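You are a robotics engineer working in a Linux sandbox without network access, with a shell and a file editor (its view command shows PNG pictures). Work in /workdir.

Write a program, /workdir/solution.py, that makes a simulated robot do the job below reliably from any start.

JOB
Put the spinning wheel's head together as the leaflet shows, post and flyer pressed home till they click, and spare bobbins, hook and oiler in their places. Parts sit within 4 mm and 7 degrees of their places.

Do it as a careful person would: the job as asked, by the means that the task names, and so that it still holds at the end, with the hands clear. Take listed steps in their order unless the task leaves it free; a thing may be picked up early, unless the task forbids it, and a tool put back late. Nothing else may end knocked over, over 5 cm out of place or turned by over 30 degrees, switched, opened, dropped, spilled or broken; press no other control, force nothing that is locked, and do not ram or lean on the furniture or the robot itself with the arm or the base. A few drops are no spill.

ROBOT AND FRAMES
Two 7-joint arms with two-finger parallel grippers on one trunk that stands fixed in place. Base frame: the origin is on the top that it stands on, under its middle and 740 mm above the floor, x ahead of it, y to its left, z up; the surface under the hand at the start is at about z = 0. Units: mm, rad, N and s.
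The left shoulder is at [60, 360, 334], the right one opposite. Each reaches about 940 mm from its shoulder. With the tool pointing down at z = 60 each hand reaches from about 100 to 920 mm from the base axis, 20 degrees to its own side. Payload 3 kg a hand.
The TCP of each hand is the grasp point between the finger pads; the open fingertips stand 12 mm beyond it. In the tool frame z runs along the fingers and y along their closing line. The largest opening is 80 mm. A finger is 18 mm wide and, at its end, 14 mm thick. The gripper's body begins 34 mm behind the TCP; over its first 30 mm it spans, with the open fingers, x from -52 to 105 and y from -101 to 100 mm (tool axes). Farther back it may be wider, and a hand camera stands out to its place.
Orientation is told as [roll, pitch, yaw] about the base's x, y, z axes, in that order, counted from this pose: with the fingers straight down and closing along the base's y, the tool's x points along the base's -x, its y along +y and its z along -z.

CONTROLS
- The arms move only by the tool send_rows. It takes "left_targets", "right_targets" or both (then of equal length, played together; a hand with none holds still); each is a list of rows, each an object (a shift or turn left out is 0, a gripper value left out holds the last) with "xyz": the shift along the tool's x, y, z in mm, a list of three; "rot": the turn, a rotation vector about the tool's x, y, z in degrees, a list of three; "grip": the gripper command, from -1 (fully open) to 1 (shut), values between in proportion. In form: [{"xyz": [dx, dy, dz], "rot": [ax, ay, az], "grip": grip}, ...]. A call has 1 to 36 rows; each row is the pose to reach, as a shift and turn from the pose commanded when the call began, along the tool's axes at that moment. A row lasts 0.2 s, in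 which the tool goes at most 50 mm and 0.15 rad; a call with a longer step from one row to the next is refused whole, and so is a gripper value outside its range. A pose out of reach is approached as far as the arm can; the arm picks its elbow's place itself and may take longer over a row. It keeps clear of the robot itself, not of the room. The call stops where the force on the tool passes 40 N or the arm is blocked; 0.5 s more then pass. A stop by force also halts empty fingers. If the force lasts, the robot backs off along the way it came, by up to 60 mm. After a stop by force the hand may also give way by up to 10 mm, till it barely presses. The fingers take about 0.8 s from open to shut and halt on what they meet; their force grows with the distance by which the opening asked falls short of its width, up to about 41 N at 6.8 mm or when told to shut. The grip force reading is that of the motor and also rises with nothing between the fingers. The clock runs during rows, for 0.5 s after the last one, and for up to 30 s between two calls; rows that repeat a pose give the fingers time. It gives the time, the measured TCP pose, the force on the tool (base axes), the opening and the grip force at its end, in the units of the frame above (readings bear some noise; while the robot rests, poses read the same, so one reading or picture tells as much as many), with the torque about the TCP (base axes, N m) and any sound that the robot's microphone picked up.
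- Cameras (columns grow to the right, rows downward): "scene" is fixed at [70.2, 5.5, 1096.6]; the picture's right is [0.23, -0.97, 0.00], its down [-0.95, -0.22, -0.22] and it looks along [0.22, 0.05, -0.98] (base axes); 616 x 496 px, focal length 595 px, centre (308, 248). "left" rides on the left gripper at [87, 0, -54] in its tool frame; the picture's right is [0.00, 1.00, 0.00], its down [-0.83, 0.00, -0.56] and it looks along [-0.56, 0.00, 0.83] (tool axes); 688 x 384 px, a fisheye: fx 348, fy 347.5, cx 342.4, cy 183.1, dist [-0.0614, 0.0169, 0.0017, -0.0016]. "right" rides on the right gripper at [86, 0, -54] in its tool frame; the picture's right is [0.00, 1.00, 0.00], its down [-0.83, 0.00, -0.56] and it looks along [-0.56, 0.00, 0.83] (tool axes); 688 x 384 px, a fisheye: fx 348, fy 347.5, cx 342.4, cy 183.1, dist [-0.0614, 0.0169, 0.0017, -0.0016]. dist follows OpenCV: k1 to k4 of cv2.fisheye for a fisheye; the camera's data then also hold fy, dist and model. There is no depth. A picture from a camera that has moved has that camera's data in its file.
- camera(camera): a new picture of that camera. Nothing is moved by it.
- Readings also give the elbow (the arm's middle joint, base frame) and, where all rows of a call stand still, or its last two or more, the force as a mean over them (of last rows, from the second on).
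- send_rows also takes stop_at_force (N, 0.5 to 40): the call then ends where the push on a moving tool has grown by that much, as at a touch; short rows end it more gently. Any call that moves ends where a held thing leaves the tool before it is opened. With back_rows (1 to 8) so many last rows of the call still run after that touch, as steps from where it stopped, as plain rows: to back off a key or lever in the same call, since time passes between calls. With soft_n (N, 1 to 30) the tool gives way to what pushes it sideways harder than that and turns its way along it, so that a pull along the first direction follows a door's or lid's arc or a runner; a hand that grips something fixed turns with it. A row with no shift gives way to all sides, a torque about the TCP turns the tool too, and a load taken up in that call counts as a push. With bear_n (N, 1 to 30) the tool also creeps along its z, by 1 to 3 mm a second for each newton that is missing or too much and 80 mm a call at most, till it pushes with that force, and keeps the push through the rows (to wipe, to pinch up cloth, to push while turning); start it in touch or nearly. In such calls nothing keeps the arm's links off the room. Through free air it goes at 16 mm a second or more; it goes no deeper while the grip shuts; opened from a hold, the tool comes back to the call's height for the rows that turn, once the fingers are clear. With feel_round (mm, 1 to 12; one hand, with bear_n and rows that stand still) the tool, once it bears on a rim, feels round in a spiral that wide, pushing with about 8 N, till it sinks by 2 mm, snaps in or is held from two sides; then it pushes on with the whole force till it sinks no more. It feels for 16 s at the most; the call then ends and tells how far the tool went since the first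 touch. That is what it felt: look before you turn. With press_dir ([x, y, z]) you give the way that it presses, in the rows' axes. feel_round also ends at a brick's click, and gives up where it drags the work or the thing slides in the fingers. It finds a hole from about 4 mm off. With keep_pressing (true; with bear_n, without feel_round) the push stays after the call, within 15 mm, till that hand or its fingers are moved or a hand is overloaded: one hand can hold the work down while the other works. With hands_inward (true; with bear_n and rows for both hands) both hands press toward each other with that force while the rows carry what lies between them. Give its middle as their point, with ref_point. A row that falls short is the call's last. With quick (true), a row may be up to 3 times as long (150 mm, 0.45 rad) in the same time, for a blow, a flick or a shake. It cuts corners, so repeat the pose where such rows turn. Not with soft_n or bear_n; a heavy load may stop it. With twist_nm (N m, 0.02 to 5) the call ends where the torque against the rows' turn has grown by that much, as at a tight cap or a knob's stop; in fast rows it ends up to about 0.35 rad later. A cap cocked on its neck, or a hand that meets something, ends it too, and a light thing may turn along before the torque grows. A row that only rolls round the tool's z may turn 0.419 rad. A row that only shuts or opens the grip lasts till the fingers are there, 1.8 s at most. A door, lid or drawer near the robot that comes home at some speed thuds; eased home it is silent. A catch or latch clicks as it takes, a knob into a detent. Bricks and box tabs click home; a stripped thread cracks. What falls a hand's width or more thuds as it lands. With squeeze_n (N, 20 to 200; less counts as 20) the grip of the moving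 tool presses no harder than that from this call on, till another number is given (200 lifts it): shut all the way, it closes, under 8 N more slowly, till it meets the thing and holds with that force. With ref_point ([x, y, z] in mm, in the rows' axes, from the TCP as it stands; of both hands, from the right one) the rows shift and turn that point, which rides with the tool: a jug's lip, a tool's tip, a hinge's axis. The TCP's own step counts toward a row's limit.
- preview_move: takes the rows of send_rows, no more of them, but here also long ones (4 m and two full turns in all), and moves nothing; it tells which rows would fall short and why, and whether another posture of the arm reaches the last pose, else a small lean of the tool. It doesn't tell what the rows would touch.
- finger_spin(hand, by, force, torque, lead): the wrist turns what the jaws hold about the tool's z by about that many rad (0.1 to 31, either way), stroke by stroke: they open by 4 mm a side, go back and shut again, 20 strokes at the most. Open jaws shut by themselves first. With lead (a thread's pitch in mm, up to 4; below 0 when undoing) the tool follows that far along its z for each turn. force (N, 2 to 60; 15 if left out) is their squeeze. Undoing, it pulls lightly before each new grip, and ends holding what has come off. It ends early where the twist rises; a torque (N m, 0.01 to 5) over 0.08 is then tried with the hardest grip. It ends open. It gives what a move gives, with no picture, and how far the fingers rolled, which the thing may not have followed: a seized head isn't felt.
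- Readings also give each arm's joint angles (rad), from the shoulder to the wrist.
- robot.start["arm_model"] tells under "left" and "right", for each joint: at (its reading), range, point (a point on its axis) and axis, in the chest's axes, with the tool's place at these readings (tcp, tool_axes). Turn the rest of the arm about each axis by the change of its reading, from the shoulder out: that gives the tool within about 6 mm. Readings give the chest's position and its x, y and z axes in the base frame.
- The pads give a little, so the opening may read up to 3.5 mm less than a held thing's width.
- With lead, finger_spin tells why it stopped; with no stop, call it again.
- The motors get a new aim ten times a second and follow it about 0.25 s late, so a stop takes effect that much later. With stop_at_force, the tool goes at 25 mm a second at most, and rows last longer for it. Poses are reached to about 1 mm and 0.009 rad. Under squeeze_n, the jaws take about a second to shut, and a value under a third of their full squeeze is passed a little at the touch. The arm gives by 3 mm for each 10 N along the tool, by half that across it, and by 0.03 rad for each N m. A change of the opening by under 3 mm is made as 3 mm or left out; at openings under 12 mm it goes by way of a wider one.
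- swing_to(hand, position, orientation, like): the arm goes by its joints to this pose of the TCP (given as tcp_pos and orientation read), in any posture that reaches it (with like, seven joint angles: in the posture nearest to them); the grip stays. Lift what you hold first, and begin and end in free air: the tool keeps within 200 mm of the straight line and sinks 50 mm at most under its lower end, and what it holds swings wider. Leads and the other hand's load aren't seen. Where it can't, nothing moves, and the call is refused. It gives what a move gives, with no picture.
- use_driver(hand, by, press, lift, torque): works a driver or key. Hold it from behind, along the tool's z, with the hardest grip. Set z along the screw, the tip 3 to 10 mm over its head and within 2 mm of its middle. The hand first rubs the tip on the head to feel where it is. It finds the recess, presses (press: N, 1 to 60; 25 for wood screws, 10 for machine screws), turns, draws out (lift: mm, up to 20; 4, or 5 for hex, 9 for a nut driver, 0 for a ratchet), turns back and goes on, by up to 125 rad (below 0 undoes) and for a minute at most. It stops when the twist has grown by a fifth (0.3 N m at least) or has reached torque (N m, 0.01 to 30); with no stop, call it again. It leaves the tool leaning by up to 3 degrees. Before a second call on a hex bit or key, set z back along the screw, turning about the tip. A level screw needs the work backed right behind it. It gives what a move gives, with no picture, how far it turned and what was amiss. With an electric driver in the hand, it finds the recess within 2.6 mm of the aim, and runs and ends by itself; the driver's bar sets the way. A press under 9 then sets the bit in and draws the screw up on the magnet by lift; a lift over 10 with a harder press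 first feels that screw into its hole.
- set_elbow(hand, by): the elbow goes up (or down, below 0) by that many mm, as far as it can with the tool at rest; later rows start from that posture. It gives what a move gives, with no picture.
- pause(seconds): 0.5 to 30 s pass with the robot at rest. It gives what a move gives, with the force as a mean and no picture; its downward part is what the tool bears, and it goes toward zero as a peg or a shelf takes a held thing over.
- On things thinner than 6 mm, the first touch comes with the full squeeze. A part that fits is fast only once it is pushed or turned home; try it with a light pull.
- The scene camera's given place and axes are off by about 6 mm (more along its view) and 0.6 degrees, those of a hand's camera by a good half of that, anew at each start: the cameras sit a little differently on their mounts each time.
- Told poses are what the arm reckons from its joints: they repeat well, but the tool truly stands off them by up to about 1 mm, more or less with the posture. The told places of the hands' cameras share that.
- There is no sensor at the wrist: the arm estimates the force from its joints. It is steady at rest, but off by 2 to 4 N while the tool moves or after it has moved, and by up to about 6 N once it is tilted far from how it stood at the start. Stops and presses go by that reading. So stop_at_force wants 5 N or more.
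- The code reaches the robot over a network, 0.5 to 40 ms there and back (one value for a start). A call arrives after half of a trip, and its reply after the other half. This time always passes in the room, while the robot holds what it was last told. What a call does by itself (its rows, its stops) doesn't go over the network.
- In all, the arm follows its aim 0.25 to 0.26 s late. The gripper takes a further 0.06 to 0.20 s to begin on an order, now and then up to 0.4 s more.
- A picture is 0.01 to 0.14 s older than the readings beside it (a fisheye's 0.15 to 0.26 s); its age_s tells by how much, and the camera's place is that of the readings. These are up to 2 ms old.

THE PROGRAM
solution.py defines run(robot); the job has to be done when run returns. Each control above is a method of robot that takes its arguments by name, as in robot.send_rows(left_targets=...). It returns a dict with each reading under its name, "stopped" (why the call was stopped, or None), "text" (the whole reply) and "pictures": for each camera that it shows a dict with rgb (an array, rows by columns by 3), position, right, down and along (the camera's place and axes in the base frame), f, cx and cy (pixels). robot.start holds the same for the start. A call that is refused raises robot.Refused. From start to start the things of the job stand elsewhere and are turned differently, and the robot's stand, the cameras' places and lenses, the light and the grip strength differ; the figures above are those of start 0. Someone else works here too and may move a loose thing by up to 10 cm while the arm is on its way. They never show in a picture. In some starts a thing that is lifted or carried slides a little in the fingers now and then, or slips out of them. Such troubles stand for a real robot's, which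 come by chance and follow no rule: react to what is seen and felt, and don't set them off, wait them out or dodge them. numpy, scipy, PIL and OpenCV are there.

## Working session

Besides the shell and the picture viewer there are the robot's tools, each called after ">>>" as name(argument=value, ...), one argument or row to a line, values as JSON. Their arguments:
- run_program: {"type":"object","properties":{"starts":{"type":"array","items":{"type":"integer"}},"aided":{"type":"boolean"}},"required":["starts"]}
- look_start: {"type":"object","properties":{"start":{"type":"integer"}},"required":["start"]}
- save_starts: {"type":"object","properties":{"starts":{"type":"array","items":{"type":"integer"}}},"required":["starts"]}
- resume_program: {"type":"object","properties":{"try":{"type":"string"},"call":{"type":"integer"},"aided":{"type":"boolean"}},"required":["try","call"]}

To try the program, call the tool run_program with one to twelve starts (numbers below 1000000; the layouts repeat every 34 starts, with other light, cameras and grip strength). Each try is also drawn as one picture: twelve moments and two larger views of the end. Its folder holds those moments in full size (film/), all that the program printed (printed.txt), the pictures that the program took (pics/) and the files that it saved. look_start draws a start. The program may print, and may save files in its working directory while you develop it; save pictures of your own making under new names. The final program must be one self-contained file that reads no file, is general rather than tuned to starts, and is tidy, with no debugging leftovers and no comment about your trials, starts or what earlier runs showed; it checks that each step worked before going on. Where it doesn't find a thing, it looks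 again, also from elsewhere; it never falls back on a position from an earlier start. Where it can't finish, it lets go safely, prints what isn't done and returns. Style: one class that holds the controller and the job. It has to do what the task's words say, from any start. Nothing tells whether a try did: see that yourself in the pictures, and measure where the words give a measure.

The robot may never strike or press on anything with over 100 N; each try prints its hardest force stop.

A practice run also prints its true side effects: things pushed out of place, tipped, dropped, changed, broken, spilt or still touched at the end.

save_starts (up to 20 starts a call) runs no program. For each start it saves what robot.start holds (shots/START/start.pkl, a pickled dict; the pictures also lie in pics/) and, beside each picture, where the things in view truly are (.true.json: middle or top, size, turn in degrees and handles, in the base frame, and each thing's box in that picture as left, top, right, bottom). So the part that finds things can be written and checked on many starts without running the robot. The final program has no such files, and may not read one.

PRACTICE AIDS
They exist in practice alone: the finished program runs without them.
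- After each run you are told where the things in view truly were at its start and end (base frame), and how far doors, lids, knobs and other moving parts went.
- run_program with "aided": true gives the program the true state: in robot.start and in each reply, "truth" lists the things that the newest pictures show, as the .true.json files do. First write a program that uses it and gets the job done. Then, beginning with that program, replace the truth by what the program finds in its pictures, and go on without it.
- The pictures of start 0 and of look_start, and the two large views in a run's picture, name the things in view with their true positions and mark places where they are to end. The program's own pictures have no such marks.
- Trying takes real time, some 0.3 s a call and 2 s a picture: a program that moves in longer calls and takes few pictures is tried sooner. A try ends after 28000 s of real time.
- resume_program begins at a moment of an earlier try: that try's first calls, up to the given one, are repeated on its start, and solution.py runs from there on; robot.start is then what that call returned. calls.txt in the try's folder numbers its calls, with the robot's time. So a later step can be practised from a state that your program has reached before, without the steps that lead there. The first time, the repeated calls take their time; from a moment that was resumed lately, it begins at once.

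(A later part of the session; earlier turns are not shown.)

```bash
cd /workdir/my; cat src/7_handle.py; sed -n 1,250p src/8_do.py
```

```text
    # ------------------------------------------------------------ planning

    def place_of(self, name):
        return self.at['base'] @ PLACES[name]

    def tilt_costs(self, tools):
        tilt = angle(tools[:, :3, 2], -Z)
        return np.where(tilt < 100, (tilt / 70) ** 2, np.inf)

    def pick_paths(self, name, hold, poses):
        """For each pose of a part the tool's paths to it and their costs; the fourth pose of a path grips it."""
        turns = PARTS[name].turns
        turns = np.vstack([turns, FLIP @ turns]) if name in REVERSIBLE else turns
        tools = (poses[:, None] @ turns @ (hold.pose if hold.askew is None else hold.askew)).reshape(-1, 4, 4)
        return np.stack([tools @ shift(z=-back) for back in (55, 35, 15, 0)] + [shift(z=45) @ tools], 1), self.tilt_costs(tools)

    def pick_stations(self, arm, name, hold):
        return self.stations(arm, *self.pick_paths(name, hold, self.at[name][None]), self.tool_balls(opening(hold)), self.obstacles(), 0.3)

    def place_stations(self, arm, name, hold):
        """Stations from which a part can be put in its place; at the fifth pose of their paths it is let go."""
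        places = self.place_of(name) @ PARTS[name].turns
        tools = [places @ short_of(name, mm) @ hold.pose for mm in np.linspace(PARTS[name].entry + LEAD_IN, hold.early, 5)]
        paths = np.stack(tools + [tools[-1] @ shift(z=-away) for away in (20, 50)], 1)
        solids = self.obstacles([name, *ahead_of(name)], [(self.place_of(part), MODELS[part].solids) for part in ahead_of(name)])
        return self.stations(arm, paths, self.tilt_costs(paths[:, 0]), self.tool_balls(hold.width + 8), solids, 0.3)

    def push_stations(self, arm, face, way, without, partner=RESTING):
        """Stations from which shut fingertips push the middle of a face `way` mm along its z."""
        tips = np.vstack([ANY_ROLL @ turn(Y, side * tilt) @ shift(9 * side, 0, -12) for tilt in (10, 30, 50, 70, 85) for side in (1, -1)])
        paths = np.stack([shift(z=45) @ face @ shift(z=-20) @ tips] + [face @ shift(z=z) @ tips for z in np.linspace(-20, way, 4)], 1)
        return self.stations(arm, paths, 0.3 * self.tilt_costs(paths[:, 0]), self.tool_balls(0), self.obstacles(without), 3, partner)

    def whorl_stations(self, arm, partner=RESTING):
        """Stations from which a hand pushes the spindle home and keeps it there."""
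        out = max(-spot(inverse(self.place_of('spindle')) @ self.at['spindle'])[2], 0)
        return self.push_stations(arm, self.place_of('spindle') @ shift(z=-WHORL - out), out, ['spindle'], partner)

    def backings(self, station):
        """Stations from which the other hand backs the spindle while a part is threaded on from this one."""
        return self.whorl_stations(self.other(station.arm), station.joints[[0, 4, 6]])

    def may_go_unbacked(self, name):
        return name != 'flyer' and self.setbacks >= LAST_RESORT

    def placings(self, name, grasps):
        """For grasps (cost, arm, hold), the ways to put a part in its place, the best first."""
        def crossing(arm):
            return 3 * max(-self.at['base'][1, 0] * np.sign(arm.shoulder[1]), 0) if name in THREADED else 0

        way_in = np.array([self.place_of(name) @ short_of(name, mm) for mm in np.linspace(0, PARTS[name].entry + LEAD_IN, 8)])
        balls = fill(MODELS[name].solids, 9)
        if clearance(self.obstacles([name, *self.group('base')]), carry(way_in, balls[:, :3]), balls[:, 3]).min() < 1:
            return
        found = [(cost + station.cost + crossing(arm), hold, station) for cost, arm, hold in grasps if hold.early is not None
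                 for station in islice(self.place_stations(arm, name, hold), 6 if name in THREADED else 3)]
        unbacked = []
        for _, hold, station in sorted(found, key=lambda way: way[0])[:48]:
            if name not in THREADED or next(self.backings(station), None):
                yield hold, station
            elif self.may_go_unbacked(name):
                unbacked.append((hold, station))
        yield from unbacked

    def grasps(self, name):
        """The hands and holds that can take a part, each with its cost."""
        picks = [(next(self.pick_stations(arm, name, hold), None), hold) for arm in self.arms.values() for hold in PARTS[name].holds]
        return [(pick.cost + hold.cost, pick.arm, hold) for pick, hold in picks if pick]

    def fitting_grasps(self, name):
        """The hands and holds with which a part can be put in its place, wherever it lies now."""
        for hold in PARTS[name].holds:
            for arm in self.arms.values():
                for _, station in islice(self.placings(name, [(0, arm, hold)]), 1):
                    yield hold.cost + station.cost, arm, hold

    def free_poses(self, name, fall):
        """Some poses with room about them in which to let a part go, on the bare table, the base or a board; without a fall, steady ones."""
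        others = self.obstacles([name], table=False)
        (_, wall), (right, left) = self.top
        grid = chart(((120, min(wall - 100, 640)), (max(right + 100, -600), min(left - 100, 650))), 20).reshape(-1, 2)
        grid = np.c_[grid, np.zeros(len(grid))]
        grid = grid[distances(others, grid + 15 * Z).min(1) > 45]
        spots = list(grid[self.random.permutation(len(grid))[:60]])
        spots += [spot(self.at[carrier], point) for carrier, points in CLEARINGS.items() if carrier in self.at for point in 3 * points]
        poses, balls = [], fill(MODELS[name].solids)
        for tilt, roll in sorted({*RESTS[name], (0, 0)}) if fall == FALLS[-1] else RESTS[name]:
            if fall or tilt in STEADY.get(name, (tilt,)):
                rest = resting(MODELS[name], tilt, roll)
                poses += [shift(*point) @ turn(Z, self.random.uniform(0, 360)) @ rest for point in spots]
        poses = np.array(poses)
        return shift(z=fall) @ poses[clearance(others, carry(shift(z=14) @ poses, balls[:, :3]), balls[:, 3]) > 12]

    def detour(self, name, grasps, wanted, fall, clear_of=None):
        """A grasp and a resting pose by way of which a part can be taken anew with one of the wanted grasps."""
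        if not grasps:
            raise NoPlan(f'no hand can take the {name}')
        poses, solids, before = self.free_poses(name, fall), self.obstacles([name]), self.at.get(name)
        if clear_of is not None:
            poses = poses[np.linalg.norm(spot(poses) - clear_of, axis=1) > 200]
        grasps = [(cost, arm, hold._replace(askew=None), hold) for cost, arm, hold in sorted(grasps, key=lambda grasp: grasp[0])[:12]]

        def costs(cost, arm, hold, *_):
            paths, tilts = self.pick_paths(name, hold, poses)
            return cost + self.screen(arm, paths[:, [0, 3]], tilts, self.tool_balls(opening(hold)), solids, 0.3).reshape(len(poses), -1).min(1)

        def best(options, table, i):
            for k in np.argsort(table[:, i])[:3]:
                if np.isfinite(table[k, i]) and next(self.pick_stations(options[k][1], name, options[k][2]), None):
                    return options[k]

        put, get = (np.array([costs(*grasp) for grasp in options]).reshape(-1, len(poses)) for options in (grasps, wanted))
        total = put.min(0) + (get.min(0) if wanted else 0) - 0.3 * np.log1p(np.isfinite(get).sum(0))
        try:
            for i in np.argsort(total)[:min(np.isfinite(total).sum(), 30)]:
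                self.at[name] = poses[i]
                grasp = best(grasps, put, i)
                if grasp and (not wanted or best(wanted, get, i)):
                    return grasp[1], grasp[3], poses[i]
        finally:
            self.forget(name)
            if before is not None:
                self.at[name] = before
        raise NoPlan(f'there is nowhere to set the {name} down')

    def better_base(self, name, grasps):
        """A pose near by to which the base can slide, and in which a part can be put in its place."""
        def awkward(T):
            return max(np.linalg.norm(spot(T) - spot(self.first_base)).round(), 40), -distances(TRUNK, spot(T @ PLACES[name])[None]).min()

        now, balls = self.at['base'], fill(MODELS['base'].solids, 9)
        others = self.obstacles(self.group('base'), table=False)
        snug = min(clearance(others, carry(now[None], balls[:, :3]), balls[:, 3])[0] - 1, 6)
        poses = [shift(*way) @ self.first_base @ turn(Z, yaw) for far in (20, 40, 65, 90) for yaw in (0, 11, -11, 22, -22)
                 for way in far * ANY_ROLL[::3, :3, 0]]
        try:
            for T in sorted(poses, key=awkward):
                slide = np.array([between(now, T, share) for share in (0.25, 0.5, 0.75, 1)])
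                if clearance(others, carry(slide, balls[:, :3]), balls[:, 3]).min() > snug:
                    self.move('base', T)
                    if any(self.placings(name, grasps) if grasps else self.fitting_grasps(name)):
                        return T
        finally:
            self.move('base', now)
        raise NoPlan(f'no hand can bring the {name} to its place')

    def blockers(self, name):
        """The loose parts close to a part, each with the grasps that the part would allow without it."""
        for other in PARTS:
            if other in self.at and other != name and other not in self.group('base'):
                if np.linalg.norm(spot(self.at[other]) - spot(self.at[name])) < 170:
                    pose = self.at.pop(other)
                    grasps = self.grasps(name)
                    self.at[other] = pose
                    yield other, grasps
    # ------------------------------------------------------------ taking and setting down

    def refit(self, name, views):
        """Match the base or a board anew; it counts as shifted only if that matches better."""
        firm = [part for part in self.group(name)[1:] if name != 'base' or part not in ON_AXLE]
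        pose, model = levelled(self.at[name]), self.model_of(name, firm)
        still, shifted = (sought([name, *firm], model, pose, (far, far, 0.2, 0.05, 0.05, far / 2.5), pose) for far in (0.6, 5))
        self.fit([still], views, (3.5, 2, 1.5))
        self.fit([shifted], views, (16, 10, 6, 3.5, 2, 1.5))
        item = shifted if shifted.support > 1.12 * still.support + 0.04 and shifted.count > 60 else still
        if item.count > 60 and item.support < SEEN:
            return False
        self.move(name, item.pose)
        return True

    def track_base(self, views):
        """Match the base anew; if it is no longer about where it was, look for it."""
        if not self.refit('base', views):
            self.draw_back()
            self.locate('base')
            raise Setback('the base had moved')

    def match_held(self, arm, views, sideways):
        """The best match of a held part; only a view from the side shows how it has slid or turned between the fingers."""
        end_on = abs(arm.grip[:3, 2] @ unit(spot(CAMERA_MOUNT))) > 0.93
        slide, lean = (3, 4) if sideways else (1.2, 0.02 if end_on else 1.2)
        sag, items = -unit(arm.tool[2, :3] * (1, 0, 1)), []
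        for slid, turned in product((0, 5, 10), (0, 4, -4, 9, -9, 16, -16, 25, -25)):
            pose = shift(*slid * sag) @ turn(Y, turned) @ arm.grip
            items.append(sought([arm.load], MODELS[arm.load], pose, (slide, 0.4, slide, 0.5, lean, 0.5), np.eye(4), arm.hand))
            self.fit(items[-1:], views, (10, 6, 3.5, 2, 1.5))
            if not sideways or items[0].evidence > 0.65:
                break
        return max(items, key=lambda item: item.evidence * (1.1 if item is items[0] else 1))

    def watch(self, arm):
        """Views from a hand, and from the other one if it stands by."""
        other = self.other(arm)
        return [self.snap(each.hand) for each in ((arm, other) if other.watching or other.way_out else (arm,))]

    def take_aim(self, arm):
        """Match a held part and the base about its way in, each against the other; tell whether the part matched well."""
        name, views = arm.load, self.watch(arm)
        self.track_base(views)
        match, parts, pairs = self.match_held(arm, views, self.other(arm).watching), GOES_ON.get(name, []), []
        for offset in [(0, 0), *2.2 * ANY_ROLL[::4, :2, 0]]:
            pose = levelled(self.at['base']) @ shift(*offset)
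            base = sought(['base', *parts], self.model_of('base', parts), pose, (2, 2, 0.6, 0.1, 0.1, 0.3), pose @ shift(*mouth(name)))
            base.focus = mouth(name)
            pairs.append((copy(match), base))
            self.fit(pairs[-1], views, (6, 4, 3, 2, 1.5))
        held, base = max(pairs, key=lambda pair: (pair[0].evidence + pair[1].evidence) * (1.05 if pair is pairs[0] else 1))
        if base.support > SEEN:
            self.move('base', base.pose)
        if held.support > SEEN:
            arm.grip = held.pose
        slip = untwist(arm.grip @ arm.hold.pose)
        if np.linalg.norm(slip[:3]) > 7 or np.degrees(np.linalg.norm(slip[3:])) > 8:
            arm.hold = arm.hold._replace(pose=inverse(arm.grip))
            raise Setback(f'the {name} has shifted in the fingers')
        return held.support > 1.3 * SEEN

    def recheck(self, name, view):
        """Match a part anew from close by; if it is not there, look for its board or for itself."""
        board, before = self.on.get(name, (None,))[0], self.at[name]
        if not board or self.refit(board, [view]):
            item = sought([name], MODELS[name], self.at[name], (3, 3, 0.5, 0.7, 0.7, 3), shift(*spot(self.at[name])))
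            self.fit([item], [view], (4, 2.5, 1.5) if board else (9, 6, 3.5, 2, 1.5))
            if item.support > SEEN:
                self.at[name] = item.pose
            if item.evidence > SEEN:
                return
        if board:
            self.locate(board)
        if not board or np.linalg.norm(spot(self.at[name]) - spot(before)) < 4:
            self.locate(name)
        raise Setback(f'the {name} had moved')

    def take(self, arm, name, hold):
        path, before = self.reach(self.pick_stations(arm, name, hold), width=opening(hold)).path, self.at[name]
        self.recheck(name, self.snap(arm.hand))
        path = self.at[name] @ inverse(before) @ path
        arm.aim, arm.way_out = arm.tool, [path[0]]
        if not self.send(arm, path[1:3], stop_at_force=14):
            arm.aim = arm.tool
            self.send(arm, [path[3]], stop_at_force=10)
        miss = spot(inverse(arm.tool) @ path[3])
        if np.linalg.norm(miss) > 3:
            self.give_up_grip(arm, name, f'the fingers met something beside the {name}')
        self.jaws(arm, 0, squeeze_n=PARTS[name].squeeze)
        if not -4 < arm.width - hold.width < (2 if hold.askew is None else 14):
            self.jaws(arm, opening(hold))
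            self.give_up_grip(arm, name, f'the fingers did not close on the {name}')
        miss = spot(inverse(arm.tool) @ path[3])
        arm.load, arm.hold, arm.grip = name, hold._replace(askew=None), shift(miss[0], 0, miss[2]) @ inverse(hold.pose)
        self.taken_from[name] = self.at[name]
        self.on.pop(name, None)
        self.forget(name)
        arm.way_out = [path[4]]
        self.withdraw(arm)
        if arm.width > hold.width + 2:
            self.jaws(arm, 0, squeeze_n=PARTS[name].squeeze)
        if arm.width > hold.width + 2:
            self.send(arm, [path[3]], stop_at_force=8)
            self.let_go(arm, 25)
            self.give_up_grip(arm, name, f'the {name} sat askew in the fingers')

    def give_up_grip(self, arm, name, reason):
        """Draw back from a part that the fingers missed, and see how it lies now."""
        self.withdraw(arm)
        if name not in self.on:
            self.locate(name)
        raise Setback(reason)

    def withdraw(self, arm):
        way, arm.way_out = arm.way_out, []
        if way and self.send(arm, way):
            raise Setback(f'the {arm.hand} hand was stopped as it drew back')

    def let_go(self, arm, clear):
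        name, arm.load = arm.load, None
        self.jaws(arm, min(arm.hold.width + clear, 80))
        self.at[name] = arm.tool @ arm.grip
        arm.way_out = [arm.aim @ shift(z=-50)]

    def shed(self, arm):
        """After a slip the part may still hang in the fingers: if so, lower it as far as there is room and let it go."""
        arm.slipped, start = False, arm.tool
        self.jaws(arm, 0, squeeze_n=20)
        if arm.width > 0.4:
            solids, balls, way, low = self.obstacles(), self.tool_balls(arm.width + 24), arm.joints[None], start
            for tool in subdivide([start, shift(z=-600) @ start], 8):
                way = follow(arm, way[0], [tool])
                if (way is None or not self.at_ease(arm, way, solids, self.other(arm).joints)
                        or clearance(solids, carry(tool[None], balls[:, :3]), balls[:, 3])[0] < 2):
                    break
                low = tool
            self.send(arm, [low], stop_at_force=7)
            self.jaws(arm, min(arm.width + 24, 80))
            arm.way_out = [start] + arm.way_out

    def set_down(self, arm, pose, fall):
        """Put what a hand holds down in a pose, from which it may fall a little."""
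        name, self.at[arm.load] = arm.load, pose
        stations = list(islice(self.pick_stations(arm, name, arm.hold), 4))
        self.forget(name)
        path = self.reach(station._replace(path=station.path[[4, 3]], joints=station.joints[[4, 3]]) for station in stations).path
        arm.way_out = [path[0]]
        if not self.send(arm, [shift(z=14) @ path[1]], stop_at_force=12):
            self.send(arm, [shift(z=-1.5) @ path[1]], step=2, stop_at_force=6)
        self.let_go(arm, 14)
        self.at[name] = shift(z=-fall) @ path[1] @ inverse(arm.hold.pose)
        self.withdraw(arm)
        self.recheck(name, self.snap(arm.hand))

    def drag(self, name, handle, holds, pose):
        """Grip a thing by a handle and draw it to another pose without lifting it."""
        change, ways = pose @ inverse(self.at[name]), []
        for hold in holds:
            tools = self.at[handle] @ PARTS[handle].turns @ hold.pose
            paths = np.stack([tools @ shift(z=-55), tools @ shift(z=-20), tools], 1)
            for arm in self.free_arms():
                balls, others = self.tool_balls(opening(hold)), self.obstacles(self.group(name))
                for station in islice(self.stations(arm, paths, self.tilt_costs(tools), balls, self.obstacles(), 0.3), 3):
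                    onward = change @ station.path[::-1]
                    way = follow(arm, station.joints[-1], onward)
                    if way is not None and self.at_ease(arm, way, others, RESTING):
                        ways.append(station._replace(index=hold))
        station = self.reach(sorted(ways, key=lambda station: station.cost), width=opening(holds[0]))
        arm, before = station.arm, self.at['base']
        self.track_base([self.snap(arm.hand)])
        path = self.at['base'] @ inverse(before) @ station.path
        arm.aim, arm.way_out = arm.tool, [path[0]]
        if self.send(arm, path[1:], stop_at_force=12):
            raise Setback(f'the fingers met something beside the {handle}')
        self.jaws(arm, 0, squeeze_n=200)
        gripped = arm.width > station.index.width - 4
        if gripped:
            self.send(arm, [pose @ inverse(self.at[name]) @ path[2]], step=6, stop_at_force=20)
            self.move(name, arm.tool @ inverse(path[2]) @ self.at[name])
        self.jaws(arm, opening(station.index))
        arm.way_out = [arm.aim @ shift(z=-55)]
        self.withdraw(arm)
        if not gripped:
            raise Setback(f'the fingers did not close on the {handle}')

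    def move_aside(self, name, grasps, wanted, fall=0, clear_of=None):
        """Set a part down elsewhere, taking it first unless it is in a hand."""
        arm, hold, pose = self.detour(name, grasps, wanted, fall, clear_of)
        if not arm.load:
            self.take(arm, name, hold)
        self.set_down(arm, pose, fall)

    def make_way(self, name, grasps):
        """Change something so that a part can be brought to its place: move a part in the way, the part itself or the base."""
        def clear_away(other, fall=0):
            self.move_aside(other, self.grasps(other), list(self.fitting_grasps(other)), fall, spot(self.at[name]))

        def shift_base(grasps):
            if 'post' not in self.group('base'):
                raise NoPlan(f'no hand can bring the {name} to its place')
            self.drag('base', 'post', POST_HANDLES, self.better_base(name, grasps))

        wanted = list(self.fitting_grasps(name))
        if not wanted:
            return shift_base(None)
        blockers = [(other, freed) for other, freed in self.blockers(name) if len(freed) > len(grasps)]
        remedies = [partial(clear_away, other) for other, freed in blockers if any(self.placings(name, freed))]
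        remedies += [partial(self.move_aside, name, grasps, wanted)] + [partial(clear_away, other) for other, _ in blockers]
        remedies += [partial(self.move_aside, name, grasps, wanted, fall) for fall in FALLS[1:3]] + [partial(shift_base, grasps)] * bool(grasps)
        remedies += [partial(self.move_aside, name, grasps, [], fall) for fall in FALLS]
        self.first_that_works(remedies, f'no hand can take the {name}')

    def first_that_works(self, steps, complaint):
        for step in steps:
            with suppress(NoPlan):
                return step()
        raise NoPlan(complaint)

    def lay_aside(self, arm):
        """Set down what a hand holds, if possible so that it can be taken anew for its place."""
        if arm.load:
            steps = [partial(self.move_aside, arm.load, [(0, arm, arm.hold)], wanted, fall)
                     for fall in FALLS for wanted in (list(self.fitting_grasps(arm.load)), [])]
            self.first_that_works(steps, f'there is nowhere to set the {arm.load} down')

    def fetch(self, name):
        """Get a part into a hand, and give a station from which it can be put in its place."""
        for _ in range(4):
            grasps = self.grasps(name)
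            for hold, station in islice(self.placings(name, grasps), 1):
                self.take(station.arm, name, hold)
                return station
            self.make_way(name, grasps)
        raise Setback(f'there is no way to bring the {name} to its place')

    # ------------------------------------------------------------ putting in place

    def back_spindle(self, stations, beside):
        """Push the spindle home with shut fingertips and leave them there."""
        station = self.reach(stations, beside, 0)
        arm = station.arm
        for leg, options in enumerate(({'stop_at_force': 14}, {'stop_at_force': 16, 'step': 6})):
            arm.way_out = list(station.path[leg::-1])
            if self.send(arm, [station.path[(1, -1)[leg]]], **options):
                self.spindle_in_doubt = True
                raise Setback('the fingers met something on their way to the whorl')
        self.note_spindle(0)

    def short(self, name):
```

```bash
cd /workdir/my; sed -n 251,523p src/8_do.py
```

```text
        """How far a part on the axle is short of its place."""
        return short_of(name, 1)[2, 3] * spot(inverse(PLACES[name]) @ self.on[name][1])[2]

    def note_spindle(self, out):
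        """Note how far the spindle stands out; as it goes in, it takes along what is on it."""
        way = max(self.short('spindle') - out, 0)
        self.on.update({part: ('base', self.on[part][1] @ short_of(part, way)) for part in THREADED if part in self.group('base')})
        self.on['spindle'] = 'base', PLACES['spindle'] @ short_of('spindle', out)
        self.move('base', self.at['base'])

    def gauge_spindle(self):
        """See how far the spindle stands out of the post."""
        views = []
        for _ in range(3):
            views.append(self.look(carry(self.place_of('spindle'), np.linspace(0, -90 * Z, 5)), 220, views, without=['spindle']))
            self.track_base(views)
            place = self.place_of('spindle')
            items = [sought(['spindle'], MODELS['spindle'], place @ short_of('spindle', mm), (1, 1, 4, 1, 1, 0.1), place) for mm in range(0, 110, 5)]
            for item in items:
                self.fit([item], views, (5, 3, 2, 1.5))
            best = max(items, key=lambda item: item.evidence)
            if best.support > 1.2 * SEEN:
                self.spindle_in_doubt = False
                return self.note_spindle(max(-spot(inverse(place) @ best.pose)[2], 0))
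        raise Setback('the whorl is not to be seen')

    def observe(self, station):
        """Bring the other hand to where it sees a held part and its way in from the side, if it can get there."""
        arm, other = station.arm, self.other(station.arm)
        part, goal, heights = arm.tool @ arm.grip, spot(self.at['base'], mouth(arm.load)), fill(MODELS[arm.load].solids)[:, 2]
        points = np.vstack([carry(part, np.linspace(heights.min() * Z, heights.max() * Z, 6)),
                            np.linspace(spot(part, PARTS[arm.load].tip * Z), goal, 5)[:-1]])
        side = arm.tool[:3, 1] * np.sign(arm.tool[:3, 1] @ (other.shoulder - goal)) + 0.6 * Z
        for distance in (210, 350):
            with suppress(Setback):
                self.reach(self.viewpoints([other], points, distance, facing=side, partner=station.joints[[0, 4, 6]], beside=arm), True)
                other.watching = True
                return

    def sight(self, station, wary):
        """Take aim; when wary, or when the part does not look as it should, with the other hand watching."""
        arm, other = station.arm, self.other(station.arm)
        if wary or not self.take_aim(arm):
            if not other.watching and not other.way_out:
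                self.observe(station)
            self.take_aim(arm)

    def enter(self, arm, roll, offsets):
        """Feel a held part's tip into its hole or onto its pin; give the pose in which it will be home, or None."""
        name, entry = arm.load, PARTS[arm.load].entry
        for offset in offsets:
            goal = self.place_of(name) @ roll @ shift(*offset)
            before, within = (goal @ short_of(name, mm) @ inverse(arm.grip) for mm in (entry + 4, entry - 8))
            if not self.send(arm, [before], stop_at_force=12):
                self.send(arm, [within], step=2, stop_at_force=7)
            went = np.linalg.norm(spot(arm.tool) - spot(within)) < 3
            if went and name in ON_AXLE:
                place = self.place_of(name)
                self.track_base(self.watch(arm))
                went = abs(spot(inverse(place) @ self.place_of(name))[2]) < 3
            if went:
                return goal
            self.send(arm, [before])
        return None

    def press_home(self, arm, way, most, backer=None):
        """Push on in short steps until the part clicks; a hand that backs it comes to meet it, so that the spindle stays home."""
        for _ in range(16):
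            if backer and not self.clicked:
                self.send(backer, [shift(*-1.2 * way) @ backer.aim])
            if self.clicked or -arm.force @ way > most or self.send(arm, [shift(*(1.0 if backer else 1.5) * way) @ arm.aim]):
                break
        if not self.clicked:
            raise Setback(f'the {arm.load} did not click')

    def ease_off(self, arm, way):
        """Take the push off a part."""
        for _ in range(3):
            if -arm.force @ way > 4:
                self.send(arm, [shift(*0.3 * (arm.force @ way) * way) @ arm.aim])

    def share_end_play(self, arm, way):
        """Pull the flyer lightly till the whorl bears on the post, then leave the spindle's end play on both sides of it."""
        self.send(arm, [shift(*-5.5 * way) @ arm.tool], step=2)
        self.withdraw(self.other(arm))
        self.send(arm, [shift(*2.2 * way) @ arm.aim])

    def line_up(self, arm, planned):
        """Bring a held part before its place and aim it, with the other hand behind the spindle if it is to go on that."""
        name, self.other(arm).watching = arm.load, False
        station = self.reach([station for _, station in self.placings(name, [(0, arm, arm.hold)])] or planned)
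        if name not in THREADED or self.setbacks:
            self.sight(station, self.setbacks or name in ('post', 'spindle'))
        if name in THREADED:
            try:
                self.back_spindle(self.backings(station), True)
            except NoPlan:
                self.spindle_in_doubt = self.may_go_unbacked(name)
                if not self.spindle_in_doubt:
                    self.park(arm)
                    self.back_spindle(self.backings(station), True)
                    self.reach([station], beside=True)
            self.take_aim(arm)
        return station

    def find_way_in(self, arm, station):
        """Go by sight, then by feel, until the tip of a held part is in; give the pose in which the part will be home.

        Unless a hand backs it, the base slides at each miss, so there is one probe to a look: toward the camera or away.
        """
        name, roll = arm.load, PARTS[arm.load].turns[station.index]
        for attempt, offsets in enumerate(PROBES):
            if attempt:
                self.sight(station, True)
            if name in ON_AXLE and not self.other(arm).way_out:
                to_camera = unit(spot(inverse(arm.grip) @ CAMERA_MOUNT)[:2])
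                offsets = [NUDGES[(attempt + len(PROBES) * self.setbacks) % len(NUDGES)] * to_camera]
            arm.aim, arm.way_out = arm.tool, [station.path[0]]
            goal = self.enter(arm, roll, offsets)
            if goal is not None:
                return goal
        raise Setback(f'the {name} did not find its way in')

    def feed_spindle(self, arm, goal):
        """Push the spindle on in short stages, and stop if it binds and takes the base along; tell how far it stands out."""
        other, place = self.other(arm), self.place_of('spindle')
        for out in np.linspace(SHAFT - 8, arm.hold.early, int((SHAFT - arm.hold.early) / 9))[1:]:
            stopped = self.send(arm, [goal @ short_of('spindle', out) @ inverse(arm.grip)], step=4, stop_at_force=9)
            seen = self.refit('base', [self.snap(other.hand if other.watching else arm.hand)])
            if stopped or not seen or abs(spot(inverse(place) @ self.place_of('spindle'))[2]) > 4:
                break
        out = max(-spot(inverse(self.place_of('spindle')) @ arm.tool @ arm.grip)[2], 0)
        if out > SHAFT - 30:
            raise Setback('the spindle stuck on its way in')
        return out

    def push_in(self, arm, goal):
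        """Push a part that has entered as far as the fingers can take it; tell how far short of its place that is."""
        name, early = arm.load, arm.hold.early
        way, end = -goal[:3, 2], goal @ short_of(name, early) @ inverse(arm.grip)
        beyond = -4 if name == 'flyer' else 0 if early or name in THREADED else 2
        self.send(arm, [shift(*beyond * way) @ end], step=4, stop_at_force=9)
        if name == 'post':
            self.press_home(arm, way, 34)
        elif name == 'flyer':
            self.press_home(arm, way, 28, self.other(arm))
            self.share_end_play(arm, way)
        elif (spot(end) - spot(arm.tool)) @ way > (4 if name in THREADED else max(11 - early, 4)):
            raise Setback(f'the {name} stuck on its way in')
        if name in THREADED:
            return early
        self.ease_off(arm, way)
        return 0

    def put(self, arm, planned=()):
        """Bring the part in a hand to its place and let it go there."""
        name, station = arm.load, self.line_up(arm, planned)
        self.clicked = False
        goal = self.find_way_in(arm, station)
        short = self.feed_spindle(arm, goal) if name == 'spindle' else self.push_in(arm, goal)
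        self.withdraw(self.other(arm))
        self.let_go(arm, 8)
        self.withdraw(arm)
        for part in ahead_of(name):
            if self.short(part) > short:
                self.on[part] = 'base', PLACES[part] @ short_of(part, short)
        self.on[name] = 'base', PLACES[name] @ short_of(name, short)
        self.move('base', self.at['base'])
        self.confirm(name, arm)

    def in_place(self, name, view):
        """Whether a view shows a part in its place."""
        if not self.refit('base', [view]):
            return False
        item = sought([name], MODELS[name], self.at[name], (0.5, 0.5, 3, 1, 1, 0.1), self.at[name])
        self.fit([item], [view], (5, 3, 2, 1.5))
        return item.support > SEEN and abs(spot(inverse(self.at[name]) @ item.pose)[2]) < 4

    def confirm(self, name, arm):
        """Make sure that a part is where it was put, looking again from elsewhere if need be."""
        views = [self.snap(arm.hand)]
        for _ in range(2):
            if self.in_place(name, views[-1]):
                return
            with suppress(Setback):
                views.append(self.look(self.points_of(name), 200, views, without=[name]))
        if not self.in_place(name, views[-1]):
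            self.locate('base')
            self.locate(name)
            if not self.has_arrived(name):
                raise Setback(f'the {name} did not stay in its place')

    def has_arrived(self, name):
        """Whether a part that was looked for is in its place, or so far along the axle that it can be pushed home."""
        off = inverse(self.place_of(name)) @ self.at[name]
        short = short_of(name, 1)[2, 3] * off[2, 3]
        allowed = PARTS[name].entry - 12 if name in ON_AXLE else 4
        if np.hypot(*off[:2, 3]) < 4 and angle(off[:3, 2], Z) < 7 and -4 < short < allowed:
            if self.clicked or name not in ('post', 'flyer'):
                self.on[name] = 'base', PLACES[name] @ short_of(name, max(short, 0) * (name in ON_AXLE))
        return name in self.group('base')

    def assemble(self, name):
        """Put a part in its place, going on from whatever a setback has left."""
        for arm in self.arms.values():
            if arm.load and (arm.load != name or not any(self.placings(name, [(0, arm, arm.hold)]))):
                self.lay_aside(arm)
            elif self.setbacks % 3 == 2:
                with suppress(NoPlan):
                    self.lay_aside(arm)
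        holders = {arm.load: arm for arm in self.arms.values()}
        for part in PARTS:
            if part not in self.at and part not in holders:
                self.locate(part)
        with suppress(NoPlan):
            self.seat_spindle()
        if name in holders:
            self.put(holders[name])
        elif not self.has_arrived(name):
            station = self.fetch(name)
            self.put(station.arm, [station])

    def seat_spindle(self):
        """If the spindle stands out, push it home by its whorl, or else draw it home by its tip."""
        if self.spindle_in_doubt:
            self.gauge_spindle()
        if 'spindle' in self.group('base') and self.short('spindle') > 3:
            try:
                self.back_spindle(merge(*(self.whorl_stations(arm) for arm in self.free_arms()), key=lambda station: station.cost), False)
                self.draw_back()
            except NoPlan:
                self.drag('spindle', 'spindle', SHAFT_HANDLES, self.place_of('spindle'))
                self.note_spindle(0)

    # ------------------------------------------------------------ the whole job

    def draw_back(self):
        for arm in self.arms.values():
            with suppress(Setback, Slip):
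                if arm.slipped:
                    self.shed(arm)
                self.withdraw(arm)

    def see_to(self, name):
        """Put one part in its place; whatever goes wrong, draw back and try again."""
        for self.setbacks in range(TRIES):
            try:
                if name not in self.group('base'):
                    self.assemble(name)
                return self.seat_spindle()
            except Exception as trouble:
                print(f'Setback with the {name}: {trouble}.')
                self.draw_back()
        raise Setback(f'the {name} could not be put in its place')

    def work(self):
        try:
            self.survey()
            self.first_base = self.at['base']
            for name in PARTS:
                self.see_to(name)
        except Setback as trouble:
            print(f'Stopped: {trouble}.')
        for step, arm in product((self.lay_aside, self.make_room), self.arms.values()):
            self.draw_back()
            with suppress(Setback, Slip):
                step(arm)
        missing = [name for name in PARTS if name not in self.group('base')]
        print('Not done: ' + ', '.join(missing) + '.' if missing else 'The head is put together.')


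def run(robot):
    Job(robot).work()
```

```bash
cd /workdir/my; cat log.py devjob.py devsol.py dry.py z5.py z6.py; ls hard; ls ../runs | tail -20
```

```text
"""dev subclass with step logging"""
from devjob import *
import functools, traceback
TRUE={'base':'spinning head base','post':'bearing post','spindle':'whorl spindle','washer':'leather washer','empty bobbin':'empty bobbin','flyer':'wooden flyer','knob':'tension knob','inner pin':'steel bobbin pin','outer pin':'steel bobbin pin','red bobbin':'red wool bobbin','green bobbin':'green wool bobbin','oiler':'yellow oiler','hook':'blue threading hook','spindle board':'spindle parts board','bobbin board':'bobbin board'}
MID={'base':15,'post':52.5,'spindle':61,'flyer':-20,'knob':2,'hook':54,'oiler':40,'spindle board':25,'bobbin board':18}
def f1(v): return '('+' '.join('%.1f'%x for x in np.ravel(v))+')'
def d6(T): return f1(untwist(T)*(1,1,1,57.3,57.3,57.3))
class Log(Dev):
    def __init__(s,robot):
        s.dbg_found=[]; s.depth=0; s.truth={}; s.calls=0
        s.out=open('log.txt','w') if type(robot).__name__!='Fake' else sys.stdout
        import sol
        def tell(*a):
            s.say('>>>',*a)
            if sys.exc_info()[0] and not issubclass(sys.exc_info()[0],(Setback,Slip)): traceback.print_exc(file=sys.stdout)
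            if s.out is not sys.stdout: print('%.0f'%s.reply.get('clock',0),*a,flush=True)
        sol.print=tell
        super().__init__(robot)
    def say(s,*a):
        print('%5.0f #%d v%d'%(s.reply.get('clock',0),sum(v[0] for v in s.robot.t.values()),len(s.views)-1),' '*s.depth,*a,flush=True,file=s.out)
    def snap(s,camera):
        n=len(s.robot.truths); v=super().snap(camera); v.truth=s.robot.truths[-1] if len(s.robot.truths)>n else []; v.on=dict(s.on); v.keep_out=list(s.keep_out); v.top=s.top; v.table_tint=dict(s.table_tint); s.views.append(SimpleNamespace(**{k:x for k,x in vars(v).items() if k not in('image','tint')})); return v
    def err(s,name,T=None):
        """belief minus truth from the last views"""
        T=s.at.get(name) if T is None else T
        if T is None: return ''
        p=spot(T,(0,0,MID.get(name,0)))
        for v in s.views[::-1][:3]:
            c=[t for t in v.truth if t['name']==TRUE[name]]
            if c:
                t=min(c,key=lambda t:np.linalg.norm(p-t['centre']))
                return 'err%s tilt %d'%(f1(p-t['centre']),t['tilt'])+(' dyaw %.1f'%((np.degrees(np.arctan2(T[1,0],T[0,0]))-t['yaw']+180)%360-180) if name not in PARTS else '')
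        return ''
    def note(s,reply):
        if reply.get('stopped') or reply.get('heard'):
            s.reply=reply; s.say('   !',str(reply.get('stopped'))[:75],[np.round(reply[h+'_joint angles'],3).tolist() for h in HANDS if 'changed by' not in str(reply.get('stopped')) and reply.get('stopped')],reply.get('heard') or '','F',f1(reply['left_wrist_force']),f1(reply['right_wrist_force']))
        for k,v in reply.items():
            if 'leant' in k or 'leant' in str(v)[:300] and k!='text': s.say('   LEANT',k,str(v)[:100],[np.round(reply[h+'_joint angles'],3).tolist() for h in HANDS]); print('LEANT',k,str(v)[:80],'%.0f'%reply['clock'])
        super().note(reply)
    def fit(s,items,views,*a,**k):
        old=[i.pose for i in items]; super().fit(items,views,*a,**k)
        s.its+=items
        if not s.quiet:
            for i,o in zip(items,old): s.say('fit',i.names[0],d6(inverse(i.axes)@i.pose@inverse(o)@i.axes),'sup %.2f n %d'%(i.support,i.count),s.err(i.names[0],s.arms[i.hand].tool@i.pose if i.hand else i.pose))
    quiet=False; its=[]
    def refit(s,name,views):
        s.quiet=True; s.its=[]; o=s.at[name]
        try: r=super().refit(name,views)
        finally: s.quiet=s.aiming
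        if s.aiming and r and s.at[name] is s.its[0].pose: return r
        s.say('refit',name,r,*['%s sup %.2f n %d%s'%(f1((untwist(i.pose@inverse(o)@shift(*spot(o)))-np.r_[spot(o),0,0,0])[[0,1,5]]*(1,1,57.3)),i.support,i.count,'*'*(i.pose is s.at[name])) for i in s.its],s.err(name)); return r
    def find(s,name,views,*a):
        s.quiet=True; t=time.process_time()
        try: r=super().find(name,views,*a)
        finally: s.quiet=False
        s.say('find',name,len(views),*(['%.2f'%r[0].rating,'raised'*int(r[0].raised),f1(spot(r[0].pose)),s.err(name,r[0].pose)] if r else []),' '.join('%.2f'%i.rating for i in r[1:4]),'%.0fs'%(time.process_time()-t)); return r
    def take(s,arm,name,hold):
        s.tag=name; s.say('TAKE',name,arm.hand,'hold',[h.pose is hold.pose for h in PARTS[name].holds].index(True),hold.askew is not None,f1(hold.pose[:3,3]),f1(hold.pose[:3,2]),hold.width,hold.early)
        super().take(arm,name,hold); s.say('took w %.1f'%arm.width,d6(arm.grip@hold.pose))
    def enter(s,arm,roll,offsets):
        r=super().enter(arm,roll,offsets); s.say('enter',len(offsets),r is not None,'F',f1(arm.force)); return r
    def let_go(s,arm,clear):
        name=arm.load; s.say('let go',name,'F',f1(arm.force),'w %.1f'%arm.width,'rel',f1(spot(inverse(s.place_of(name))@arm.tool@arm.grip))); super().let_go(arm,clear)
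    def take_aim(s,arm):
        g=arm.grip; b=s.at['base']; name=arm.load; s.quiet=True; s.its=[]; r=None; s.aiming=True
        try: r=super().take_aim(arm); return r
        finally:
            s.quiet=s.aiming=False; I=s.its[-14:]
            if len(I)==14 and arm.load:
                k=max(range(7),key=lambda k:(I[2*k].evidence+I[2*k+1].evidence)*(1 if k else 1.05))
                s.say('aim',name,r,'W'*s.other(arm).watching,'grip',d6(arm.grip@inverse(g)),'sup %.2f n %d'%(I[2*k].support,I[2*k].count),'base',k,f1(spot(s.at['base'],mouth(name))-spot(b,mouth(name))),'sup %.2f n %d'%(I[2*k+1].support,I[2*k+1].count),s.err(name,arm.tool@arm.grip),s.err('base'))
    aiming=False
    def route(s,arm,goal):
        t=time.process_time(); r=super().route(arm,goal); t=time.process_time()-t
        if not r[1] or t>3: s.say('route',arm.hand,r[1],len(r[0]),'%.0fs'%t,np.round(arm.joints,2).tolist(),np.round(goal,2).tolist(),'other',np.round(s.other(arm).joints,2).tolist())
        if not r[1] or t>2: s.keep_state('route',arm=arm.hand,goal=goal,ok=r[1])
        return r
    def swing(s,arm,joints,halvings=2):
        if halvings<2: s.say('swing refused',arm.hand,halvings,np.round(arm.joints,2).tolist(),np.round(joints,2).tolist())
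        return super().swing(arm,joints,halvings)
    def reach(s,stations,*a,**k):
        seen=[]
        try: return super().reach((seen.append(x) or x for x in stations),*a,**k)
        except NoPlan: s.say('reach failed',len(seen),sys._getframe(1).f_code.co_name); s.keep_state('reach'); raise
    states=0
    def keep_state(s,what,**k):
        if s.states>40: return
        import pickle; s.states+=1; s.say('state',s.states)
        pickle.dump(dict(what=what,at=s.at,on=s.on,keep_out=s.keep_out,top=s.top,room=s.room,setbacks=s.setbacks,first_base=s.first_base,arms=s.arms,**k),open(('/workdir/my/hard/%d_'%s.n if s.out is sys.stdout else '')+'state%d.pkl'%s.states,'wb'))
    def map_table(s,views):
        super().map_table(views); s.say('table',s.top,len(s.keep_out))
    def note_spindle(s,out):
        super().note_spindle(out); s.say('spindle out %.1f'%out,s.err('spindle'))
    def in_place(s,name,views):
        r=super().in_place(name,views); s.say('in_place',name,r); return r
    def score(s):
        if not s.robot.truths or s.first_base is None: return
        n=len(s.views); s.setbacks=0; s.snap('scene')
        with suppress(Setback): s.look(s.points_of('base')+60*Z,330,without=s.group('base'))
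        T=[t for v in s.views[n:] for t in v.truth]; b=[t for t in T if t['name']==TRUE['base']][0]
        B=shift(*b['centre'][:2])@turn(Z,b['yaw']); out=[]
        for name in PARTS:
            c=[t for t in T if t['name']==TRUE[name]]
            if not c: out.append(name+' unseen'); continue
            p=spot(PLACES[name],(0,0,MID.get(name,0))); t=min(c,key=lambda t:np.linalg.norm(spot(inverse(B),t['centre'])-p)); e=spot(inverse(B),t['centre'])-p
            tilt=min(t['tilt']%90,-t['tilt']%90)
            if np.linalg.norm(e)>2.5 or tilt>3 or name in ON_AXLE: out.append('%s %s'%(name[:4],f1(e))+' tilt %d'%t['tilt']*(tilt>2))
        print('SCORE',out,'base moved %.0f'%np.linalg.norm(spot(B)-spot(s.first_base)),'t %.0f'%s.reply['clock'])
    def work(s):
        try: super().work(); s.score()
        except Exception: traceback.print_exc(file=sys.stdout)
        finally: s.save()
def traced(name):
    def f(s,*a,**k):
        s.say(name.upper(),*[getattr(x,'hand',x) if not isinstance(x,np.ndarray) else f1(spot(x) if x.shape==(4,4) else x) for x in a if isinstance(x,(str,SimpleNamespace,np.ndarray))]); s.depth+=1
        try: return getattr(super(Log,s),name)(*a,**k)
        finally: s.depth-=1
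    setattr(Log,name,f)
for n in ('locate','put','set_down','drag','back_spindle','observe','press_home','see_to','better_base','detour','make_way','lay_aside','shed','gauge_spindle','feed_spindle'): traced(n)
class Drop(Log):
    """lets parts fall while they are carried"""
    def __init__(s,robot,names=None):
        super().__init__(robot); import os,re
        m=re.search(r'start(\d+)',os.getcwd()); h=int(m.group(1)) if m else int(robot.start['pictures']['scene']['rgb'][::7,::7].sum())
        s.rng=np.random.default_rng(h); s.drops=names or list(PARTS)[h%4::4]; s.count=None; print('drops',s.drops,'cwd',os.getcwd()[-20:])
    def line_up(s,arm,*a):
        if arm.load in s.drops: s.drops.remove(arm.load); s.count=int(s.rng.integers(0,3))
        try: return super().line_up(arm,*a)
        finally: s.count=None
    def drop(s,arm):
        s.count=None; s.say('DROP',arm.load,f1(spot(arm.tool)))
        s.robot.send_rows(**{arm.hand+'_targets':[{'grip':-1}]*2}); s.jaws(arm,0)
    def travel(s,arm,way):
        if s.count is not None and arm.load and way:
            for k,goal in enumerate(way):
                if k==min(s.count,len(way)-1):
                    super().travel(arm,[arm.joints+(goal-arm.joints)*s.rng.uniform(.2,1)]); s.drop(arm)
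                super().travel(arm,[goal])
        else: super().travel(arm,way)
"""dev subclass: truth-based world, logging"""
import sys; sys.path.insert(0,'/workdir/my')
from sol import *
import sol, pickle, time, json
np.set_printoptions(precision=2,suppress=True,linewidth=200)
ON_SB={'spindle':shift(1,-67.5,47)@ALONG_X@shift(z=-61.3),'hook':shift(-75,2.5,6),'inner pin':shift(0,77.5,65),'outer pin':shift(75,77.5,65)}
ON_BB={'washer':shift(-85,-66.7,25)@ALONG_X,'empty bobbin':shift(12.5,-65.5,45.7)@ALONG_X,'red bobbin':shift(70,2.6,62.5),'green bobbin':shift(70,77.6,62.5),'flyer':shift(-16.8,27.3,38)@ALONG_X}
def world_of(things,leaf=None):
    th={t['name']:t for t in things}; W={}
    def P(t,z=0): return shift(t['centre'][0],t['centre'][1],z)@turn(Z,t['yaw'])
    if 'spinning head base' in th: W['base']=P(th['spinning head base'])
    if 'spinning head leaflet' in th and leaf is not None: leaf+=easel(P(th['spinning head leaflet'])@shift(y=-96.5)@turn(Z,90),420)
    if 'spindle parts board' in th: W['spindle board']=P(th['spindle parts board'])
    elif 'blue threading hook' in th: W['spindle board']=P(th['blue threading hook'])@shift(75,-2)
    if 'bobbin board' in th: W['bobbin board']=P(th['bobbin board'])
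    elif 'red wool bobbin' in th: W['bobbin board']=P(th['red wool bobbin'])@shift(-70,-9)
    for b,on in (('spindle board',ON_SB),('bobbin board',ON_BB)):
        if b in W: W.update({n:W[b]@T for n,T in on.items()})
    if 'bearing post' in th:
        t=th['bearing post']; W['post']=P(t,18)@turn(Z,180)@ALONG_X@shift(z=-50.5) if t['tilt'] else P(t,24)
    if 'tension knob' in th:
        t=th['tension knob']; W['knob']=P(t,11)@ALONG_X@shift(z=-2) if t['tilt'] else P(t,18)
    if 'yellow oiler' in th: W['oiler']=P(th['yellow oiler'])
    return W
def layout(n,leaf=None):
    th=[]
    for c in ['scene','left','right']: th+=json.load(open(f'/workdir/shots/{n}/pics/000_{c}.true.json'))['things']
    return world_of(th,leaf)
class Timed:
    def __init__(s,r): s.truths=[]; s.r=r; s.t={}; s.start=r.start; s.Refused=r.Refused
    def __getattr__(s,n):
        def f(**k):
            t=time.time()
            try:
                r=getattr(s.r,n)(**k)
                if n=='camera' and 'truth' in r: s.truths.append(r['truth'])
                return r
            finally: a=s.t.setdefault(n,[0,0]); a[0]+=1; a[1]+=time.time()-t
        return f
class Dev(Job):
    def __init__(s,robot):
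        s.views=[]; s.t0=time.time(); s.tag=''
        super().__init__(Timed(robot))
    def snap(s,camera):
        v=super().snap(camera); v.tag=s.tag; v.at=dict(s.at); v.clock=s.reply['clock']; v.mount=dict(s.mount); return v
    def swing(s,arm,joints,halvings=2):
        if halvings==1 and not getattr(s,'told',None) is s.goal:
            s.told=s.goal; o=s.other(arm); way=np.linspace(arm.joints,s.goal,7)
            s.say('REFUSED',arm.hand,arm.joints.tolist(),np.round(s.goal,3).tolist(),o.joints.tolist(),ball_gaps(*s.hull(arm,link_poses(arm,way)),*s.hull(o,link_poses(o,o.joints))).round(),s.arm_gaps(arm,link_poses(arm,way),s.obstacles()).round())
        if halvings==2: s.goal=joints
        if halvings==0: s.say('  refused half')
        return super().swing(arm,joints,halvings)
    def save(s):
        print('real',round(time.time()-s.t0),'cpu',round(time.process_time()),{k:(v[0],round(v[1])) for k,v in s.robot.t.items()})
        pickle.dump([{k:x for k,x in vars(v).items() if k not in('image','tint')} for v in s.views],open('views.pkl','wb'))
import sys; sys.path.insert(0,'/workdir/my')
from log import *
def run(robot):
    Log(robot).work()
"""dry run of the planning and the steps on the kinematic fake: dry.py n,n [v]"""
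from log import *
from fake import Fake
import f1 as F
class Dry(Log):
    def __init__(s,n):
        f=Fake(n); s.n=n; super().__init__(f); f.job=s
    def say(s,*a):
        if V or a[0]=='>>>': print('%4.0f'%time.process_time(),len(s.robot.r.log),*a,flush=True)
    def snap(s,camera):
        s.robot.r.log.append(('snap',)); return SimpleNamespace(camera=camera,told=s.arms[camera].tool@CAMERA_MOUNT,tools={h:a.tool for h,a in s.arms.items()})
    def fit(s,items,views,*a,**k):
        for i in items: i.support,i.count,i.evidence=.8,200,.8
    def survey(s):
        w=F.world(s.n); s.at,s.keep_out,s.top=w.at,w.keep_out,w.top; s.top=(0,690 if s.n==13 else 730),(-1000,{12:850,15:850,18:850,19:850,0:660,21:660,13:510}.get(s.n) or min(e for e in (460,660,850,1050) if e>max([w.at['spindle board'][1,3]+150]+[T[1,3]-20 for T in w.at.values()]))); s.room=surroundings(s.top[0][1],*s.top[1]); s.on={p:(b,T) for b,seats in SEATS.items() for p,T in seats.items()}
    def locate(s,name,views=()): s.at[name]=shift(300,560,18)
    def skip_to(s,name):
        s.survey(); s.first_base=s.at['base']
        for a in s.arms.values(): s.robot.r.put(a.hand,RESTING)
        s.note(s.robot.r.r)
        for n in list(PARTS)[:list(PARTS).index(name)]: s.on[n]='base',PLACES[n]
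        s.move('base',s.at['base'])
    def take(s,arm,name,hold): s.w=hold.width-.5; super().take(arm,name,hold)
    def jaws(s,arm,width,**k): super().jaws(arm,s.w if 'squeeze_n' in k else width)
    def drag(s,name,handle,holds,pose): s.w=holds[0].width-.5; super().drag(name,handle,holds,pose)
    def press_home(s,*a): pass
    def gauge_spindle(s): s.spindle_in_doubt=False; s.say('>>>','gauge')
    def take_aim(s,arm): s.watch(arm); s.say('aim',s.other(arm).watching); return True
    def save(s): pass
if __name__=='__main__':
    V=len(sys.argv)>2
    for n in map(int,sys.argv[1].split(',')):
        t=time.process_time(); print('==',n); j=Dry(n); j.work(); L=[l[0] for l in j.robot.r.log]
        print('   ',n,{k:L.count(k) for k in set(L)},'cpu %.0f'%(time.process_time()-t),flush=True)
from dry import *
import dry,re,glob; dry.V=False
def state(f):
    d=pickle.load(open(f,'rb')); j=Dry(31)
    for k in ('at','on','keep_out','top','room','setbacks','first_base','arms'): setattr(j,k,d[k])
    return j,d
def route(self, arm, goal, N, mode):
        ends = np.array([arm.joints, goal])
        trees = [[[end]] for end in ends]
        for trial in range(N):
            if trial % 100 == 0 and trial<400:
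                advance = self.passage(arm, ends, 1 - trial / 350)
                if advance(arm.joints, goal) is goal:
                    return trial
            side = trial % 2 if trial < 40 else int(self.random.random() * sum(map(len, trees)) < len(trees[0]))
            if trial < 8 or self.random.random() < 0.6:
                chain = trees[side][0 if trial < 8 else self.random.integers(len(trees[side]))]
                if mode&1 and trial>=8: chain=max((trees[side][i] for i in self.random.integers(len(trees[side]),size=3)),key=lambda c:apart(c[-1],c[0]))
                tool, stray = link_poses(arm, chain[-1])[0, 6], min(trial // 2 / 6, 1) * self.random.normal(0, (50, 50, 50, 0.2, 0.2, 0.3))
                up=150 if trial < 8 else 60*(self.random.random() if mode&2 else 1)
                way = follow(arm, chain[-1], subdivide([tool, shift(z=up) @ tool @ twist(stray)], 80, 20))
                target = chain[-1] if way is None else way[-1] + self.random.normal(0, 0.04 * (trial > 8), 7)
            else:
                target = self.random.dirichlet((1, 1, 0.4)) @ [*ends, RESTING] + self.random.normal(0, 0.2 + trial%400 / 500, 7)
                target[1] -= 0.3
                chain = min(trees[side], key=lambda chain: apart(chain[-1], target) + 0.2 * len(chain))
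            target = np.clip(target, arm.low + 0.06, arm.high - 0.06)
            node = advance(chain[-1], target)
            if apart(node, chain[-1]) > 0.06:
                chain = chain + [node if node is target else 0.8 * node + 0.2 * chain[-1]]
                trees[side].append(chain)
                for other in sorted(trees[1 - side], key=lambda other: apart(other[-1], node) - self.random.random())[:2]:
                    if advance(chain[-1], other[-1]) is other[-1]:
                        return trial
        return -1
if __name__=='__main__':
  F=sorted(glob.glob('hard/*.pkl')+glob.glob('../runs/035*/state*.pkl'))[int(sys.argv[1])::2]
  for f in F:
    j,d=state(f)
    if d['what']!='route': continue
    arm=j.arms[d['arm']]
    if np.abs(j.other(arm).joints-RESTING).max()>.3: continue
    print(f[-24:],d['ok'],[[route(j,arm,d['goal'],1000,m) for _ in range(3)] for m in (0,1,3)],flush=True)
"""z6.py run name idx,idx;idx.. : find on recorded views"""
from log import *
from vt import load, job
def setup(run,vs,i,name):
    j=job(int(run.split('start')[1])); v=vs[i]; j.at=dict(v.at); j.on=dict(v.on); j.mount=v.mount; j.keep_out=v.keep_out; j.top=v.top; j.table_tint=v.table_tint
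    j.room=surroundings(j.top[0][1],*j.top[1]); j.first_base=j.at['base']; j.first_at=dict(j.at); j.on.pop(name,None); j.forget(name); return j
def err(name,T,vs,i):
    p=spot(T,(0,0,MID.get(name,0)))
    for v in vs[i::-1][:6]:
        c=[t for t in v.truth if t['name']==TRUE[name]]
        if c: return min(np.linalg.norm(p-t['centre']) for t in c)
    return -1
if __name__=='__main__':
    run,name=sys.argv[1:3]; vs=load(run)
    for g in sys.argv[3].split(';'):
        idx=[int(i) for i in g.split(',')]; j=setup(run,vs,idx[-1],name); t=time.time()
        r=j.find(name,[vs[i] for i in idx])
        print(g,['%.2f%s s%.2f e%.0f'%(i.rating,'R'*int(i.raised),i.score,err(name,i.pose,vs,idx[-1])) for i in r[:5]],'%.0fs'%(time.time()-t),flush=True)
13_state1.pkl
13_state2.pkl
15_state1.pkl
15_state2.pkl
18_state1.pkl
19_state1.pkl
21_state1.pkl
21_state2.pkl
21_state3.pkl
21_state4.pkl
21_state5.pkl
21_state6.pkl
21_state7.pkl
21_state8.pkl
21_state9.pkl
24_state1.pkl
27_state1.pkl
27_state10.pkl
27_state2.pkl
27_state3.pkl
27_state4.pkl
27_state5.pkl
27_state6.pkl
27_state7.pkl
27_state8.pkl
27_state9.pkl
31_state1.pkl
31_state2.pkl
31_state3.pkl
33_state1.pkl
33_state2.pkl
33_state3.pkl
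33_state4.pkl
33_state5.pkl
33_state6.pkl
33_state7.pkl
4_state1.pkl
7_state1.pkl
7_state2.pkl
9_state1.pkl
9_state2.pkl
9_state3.pkl
031_start157
032_start157
033_start145
033_start148
033_start149
033_start154
033_start158
033_start191
034_start208
034_start210
034_start212
034_start224
034_start228
034_start235
035_start231
035_start235
035_start237
035_start239
035_start240
035_start249
```

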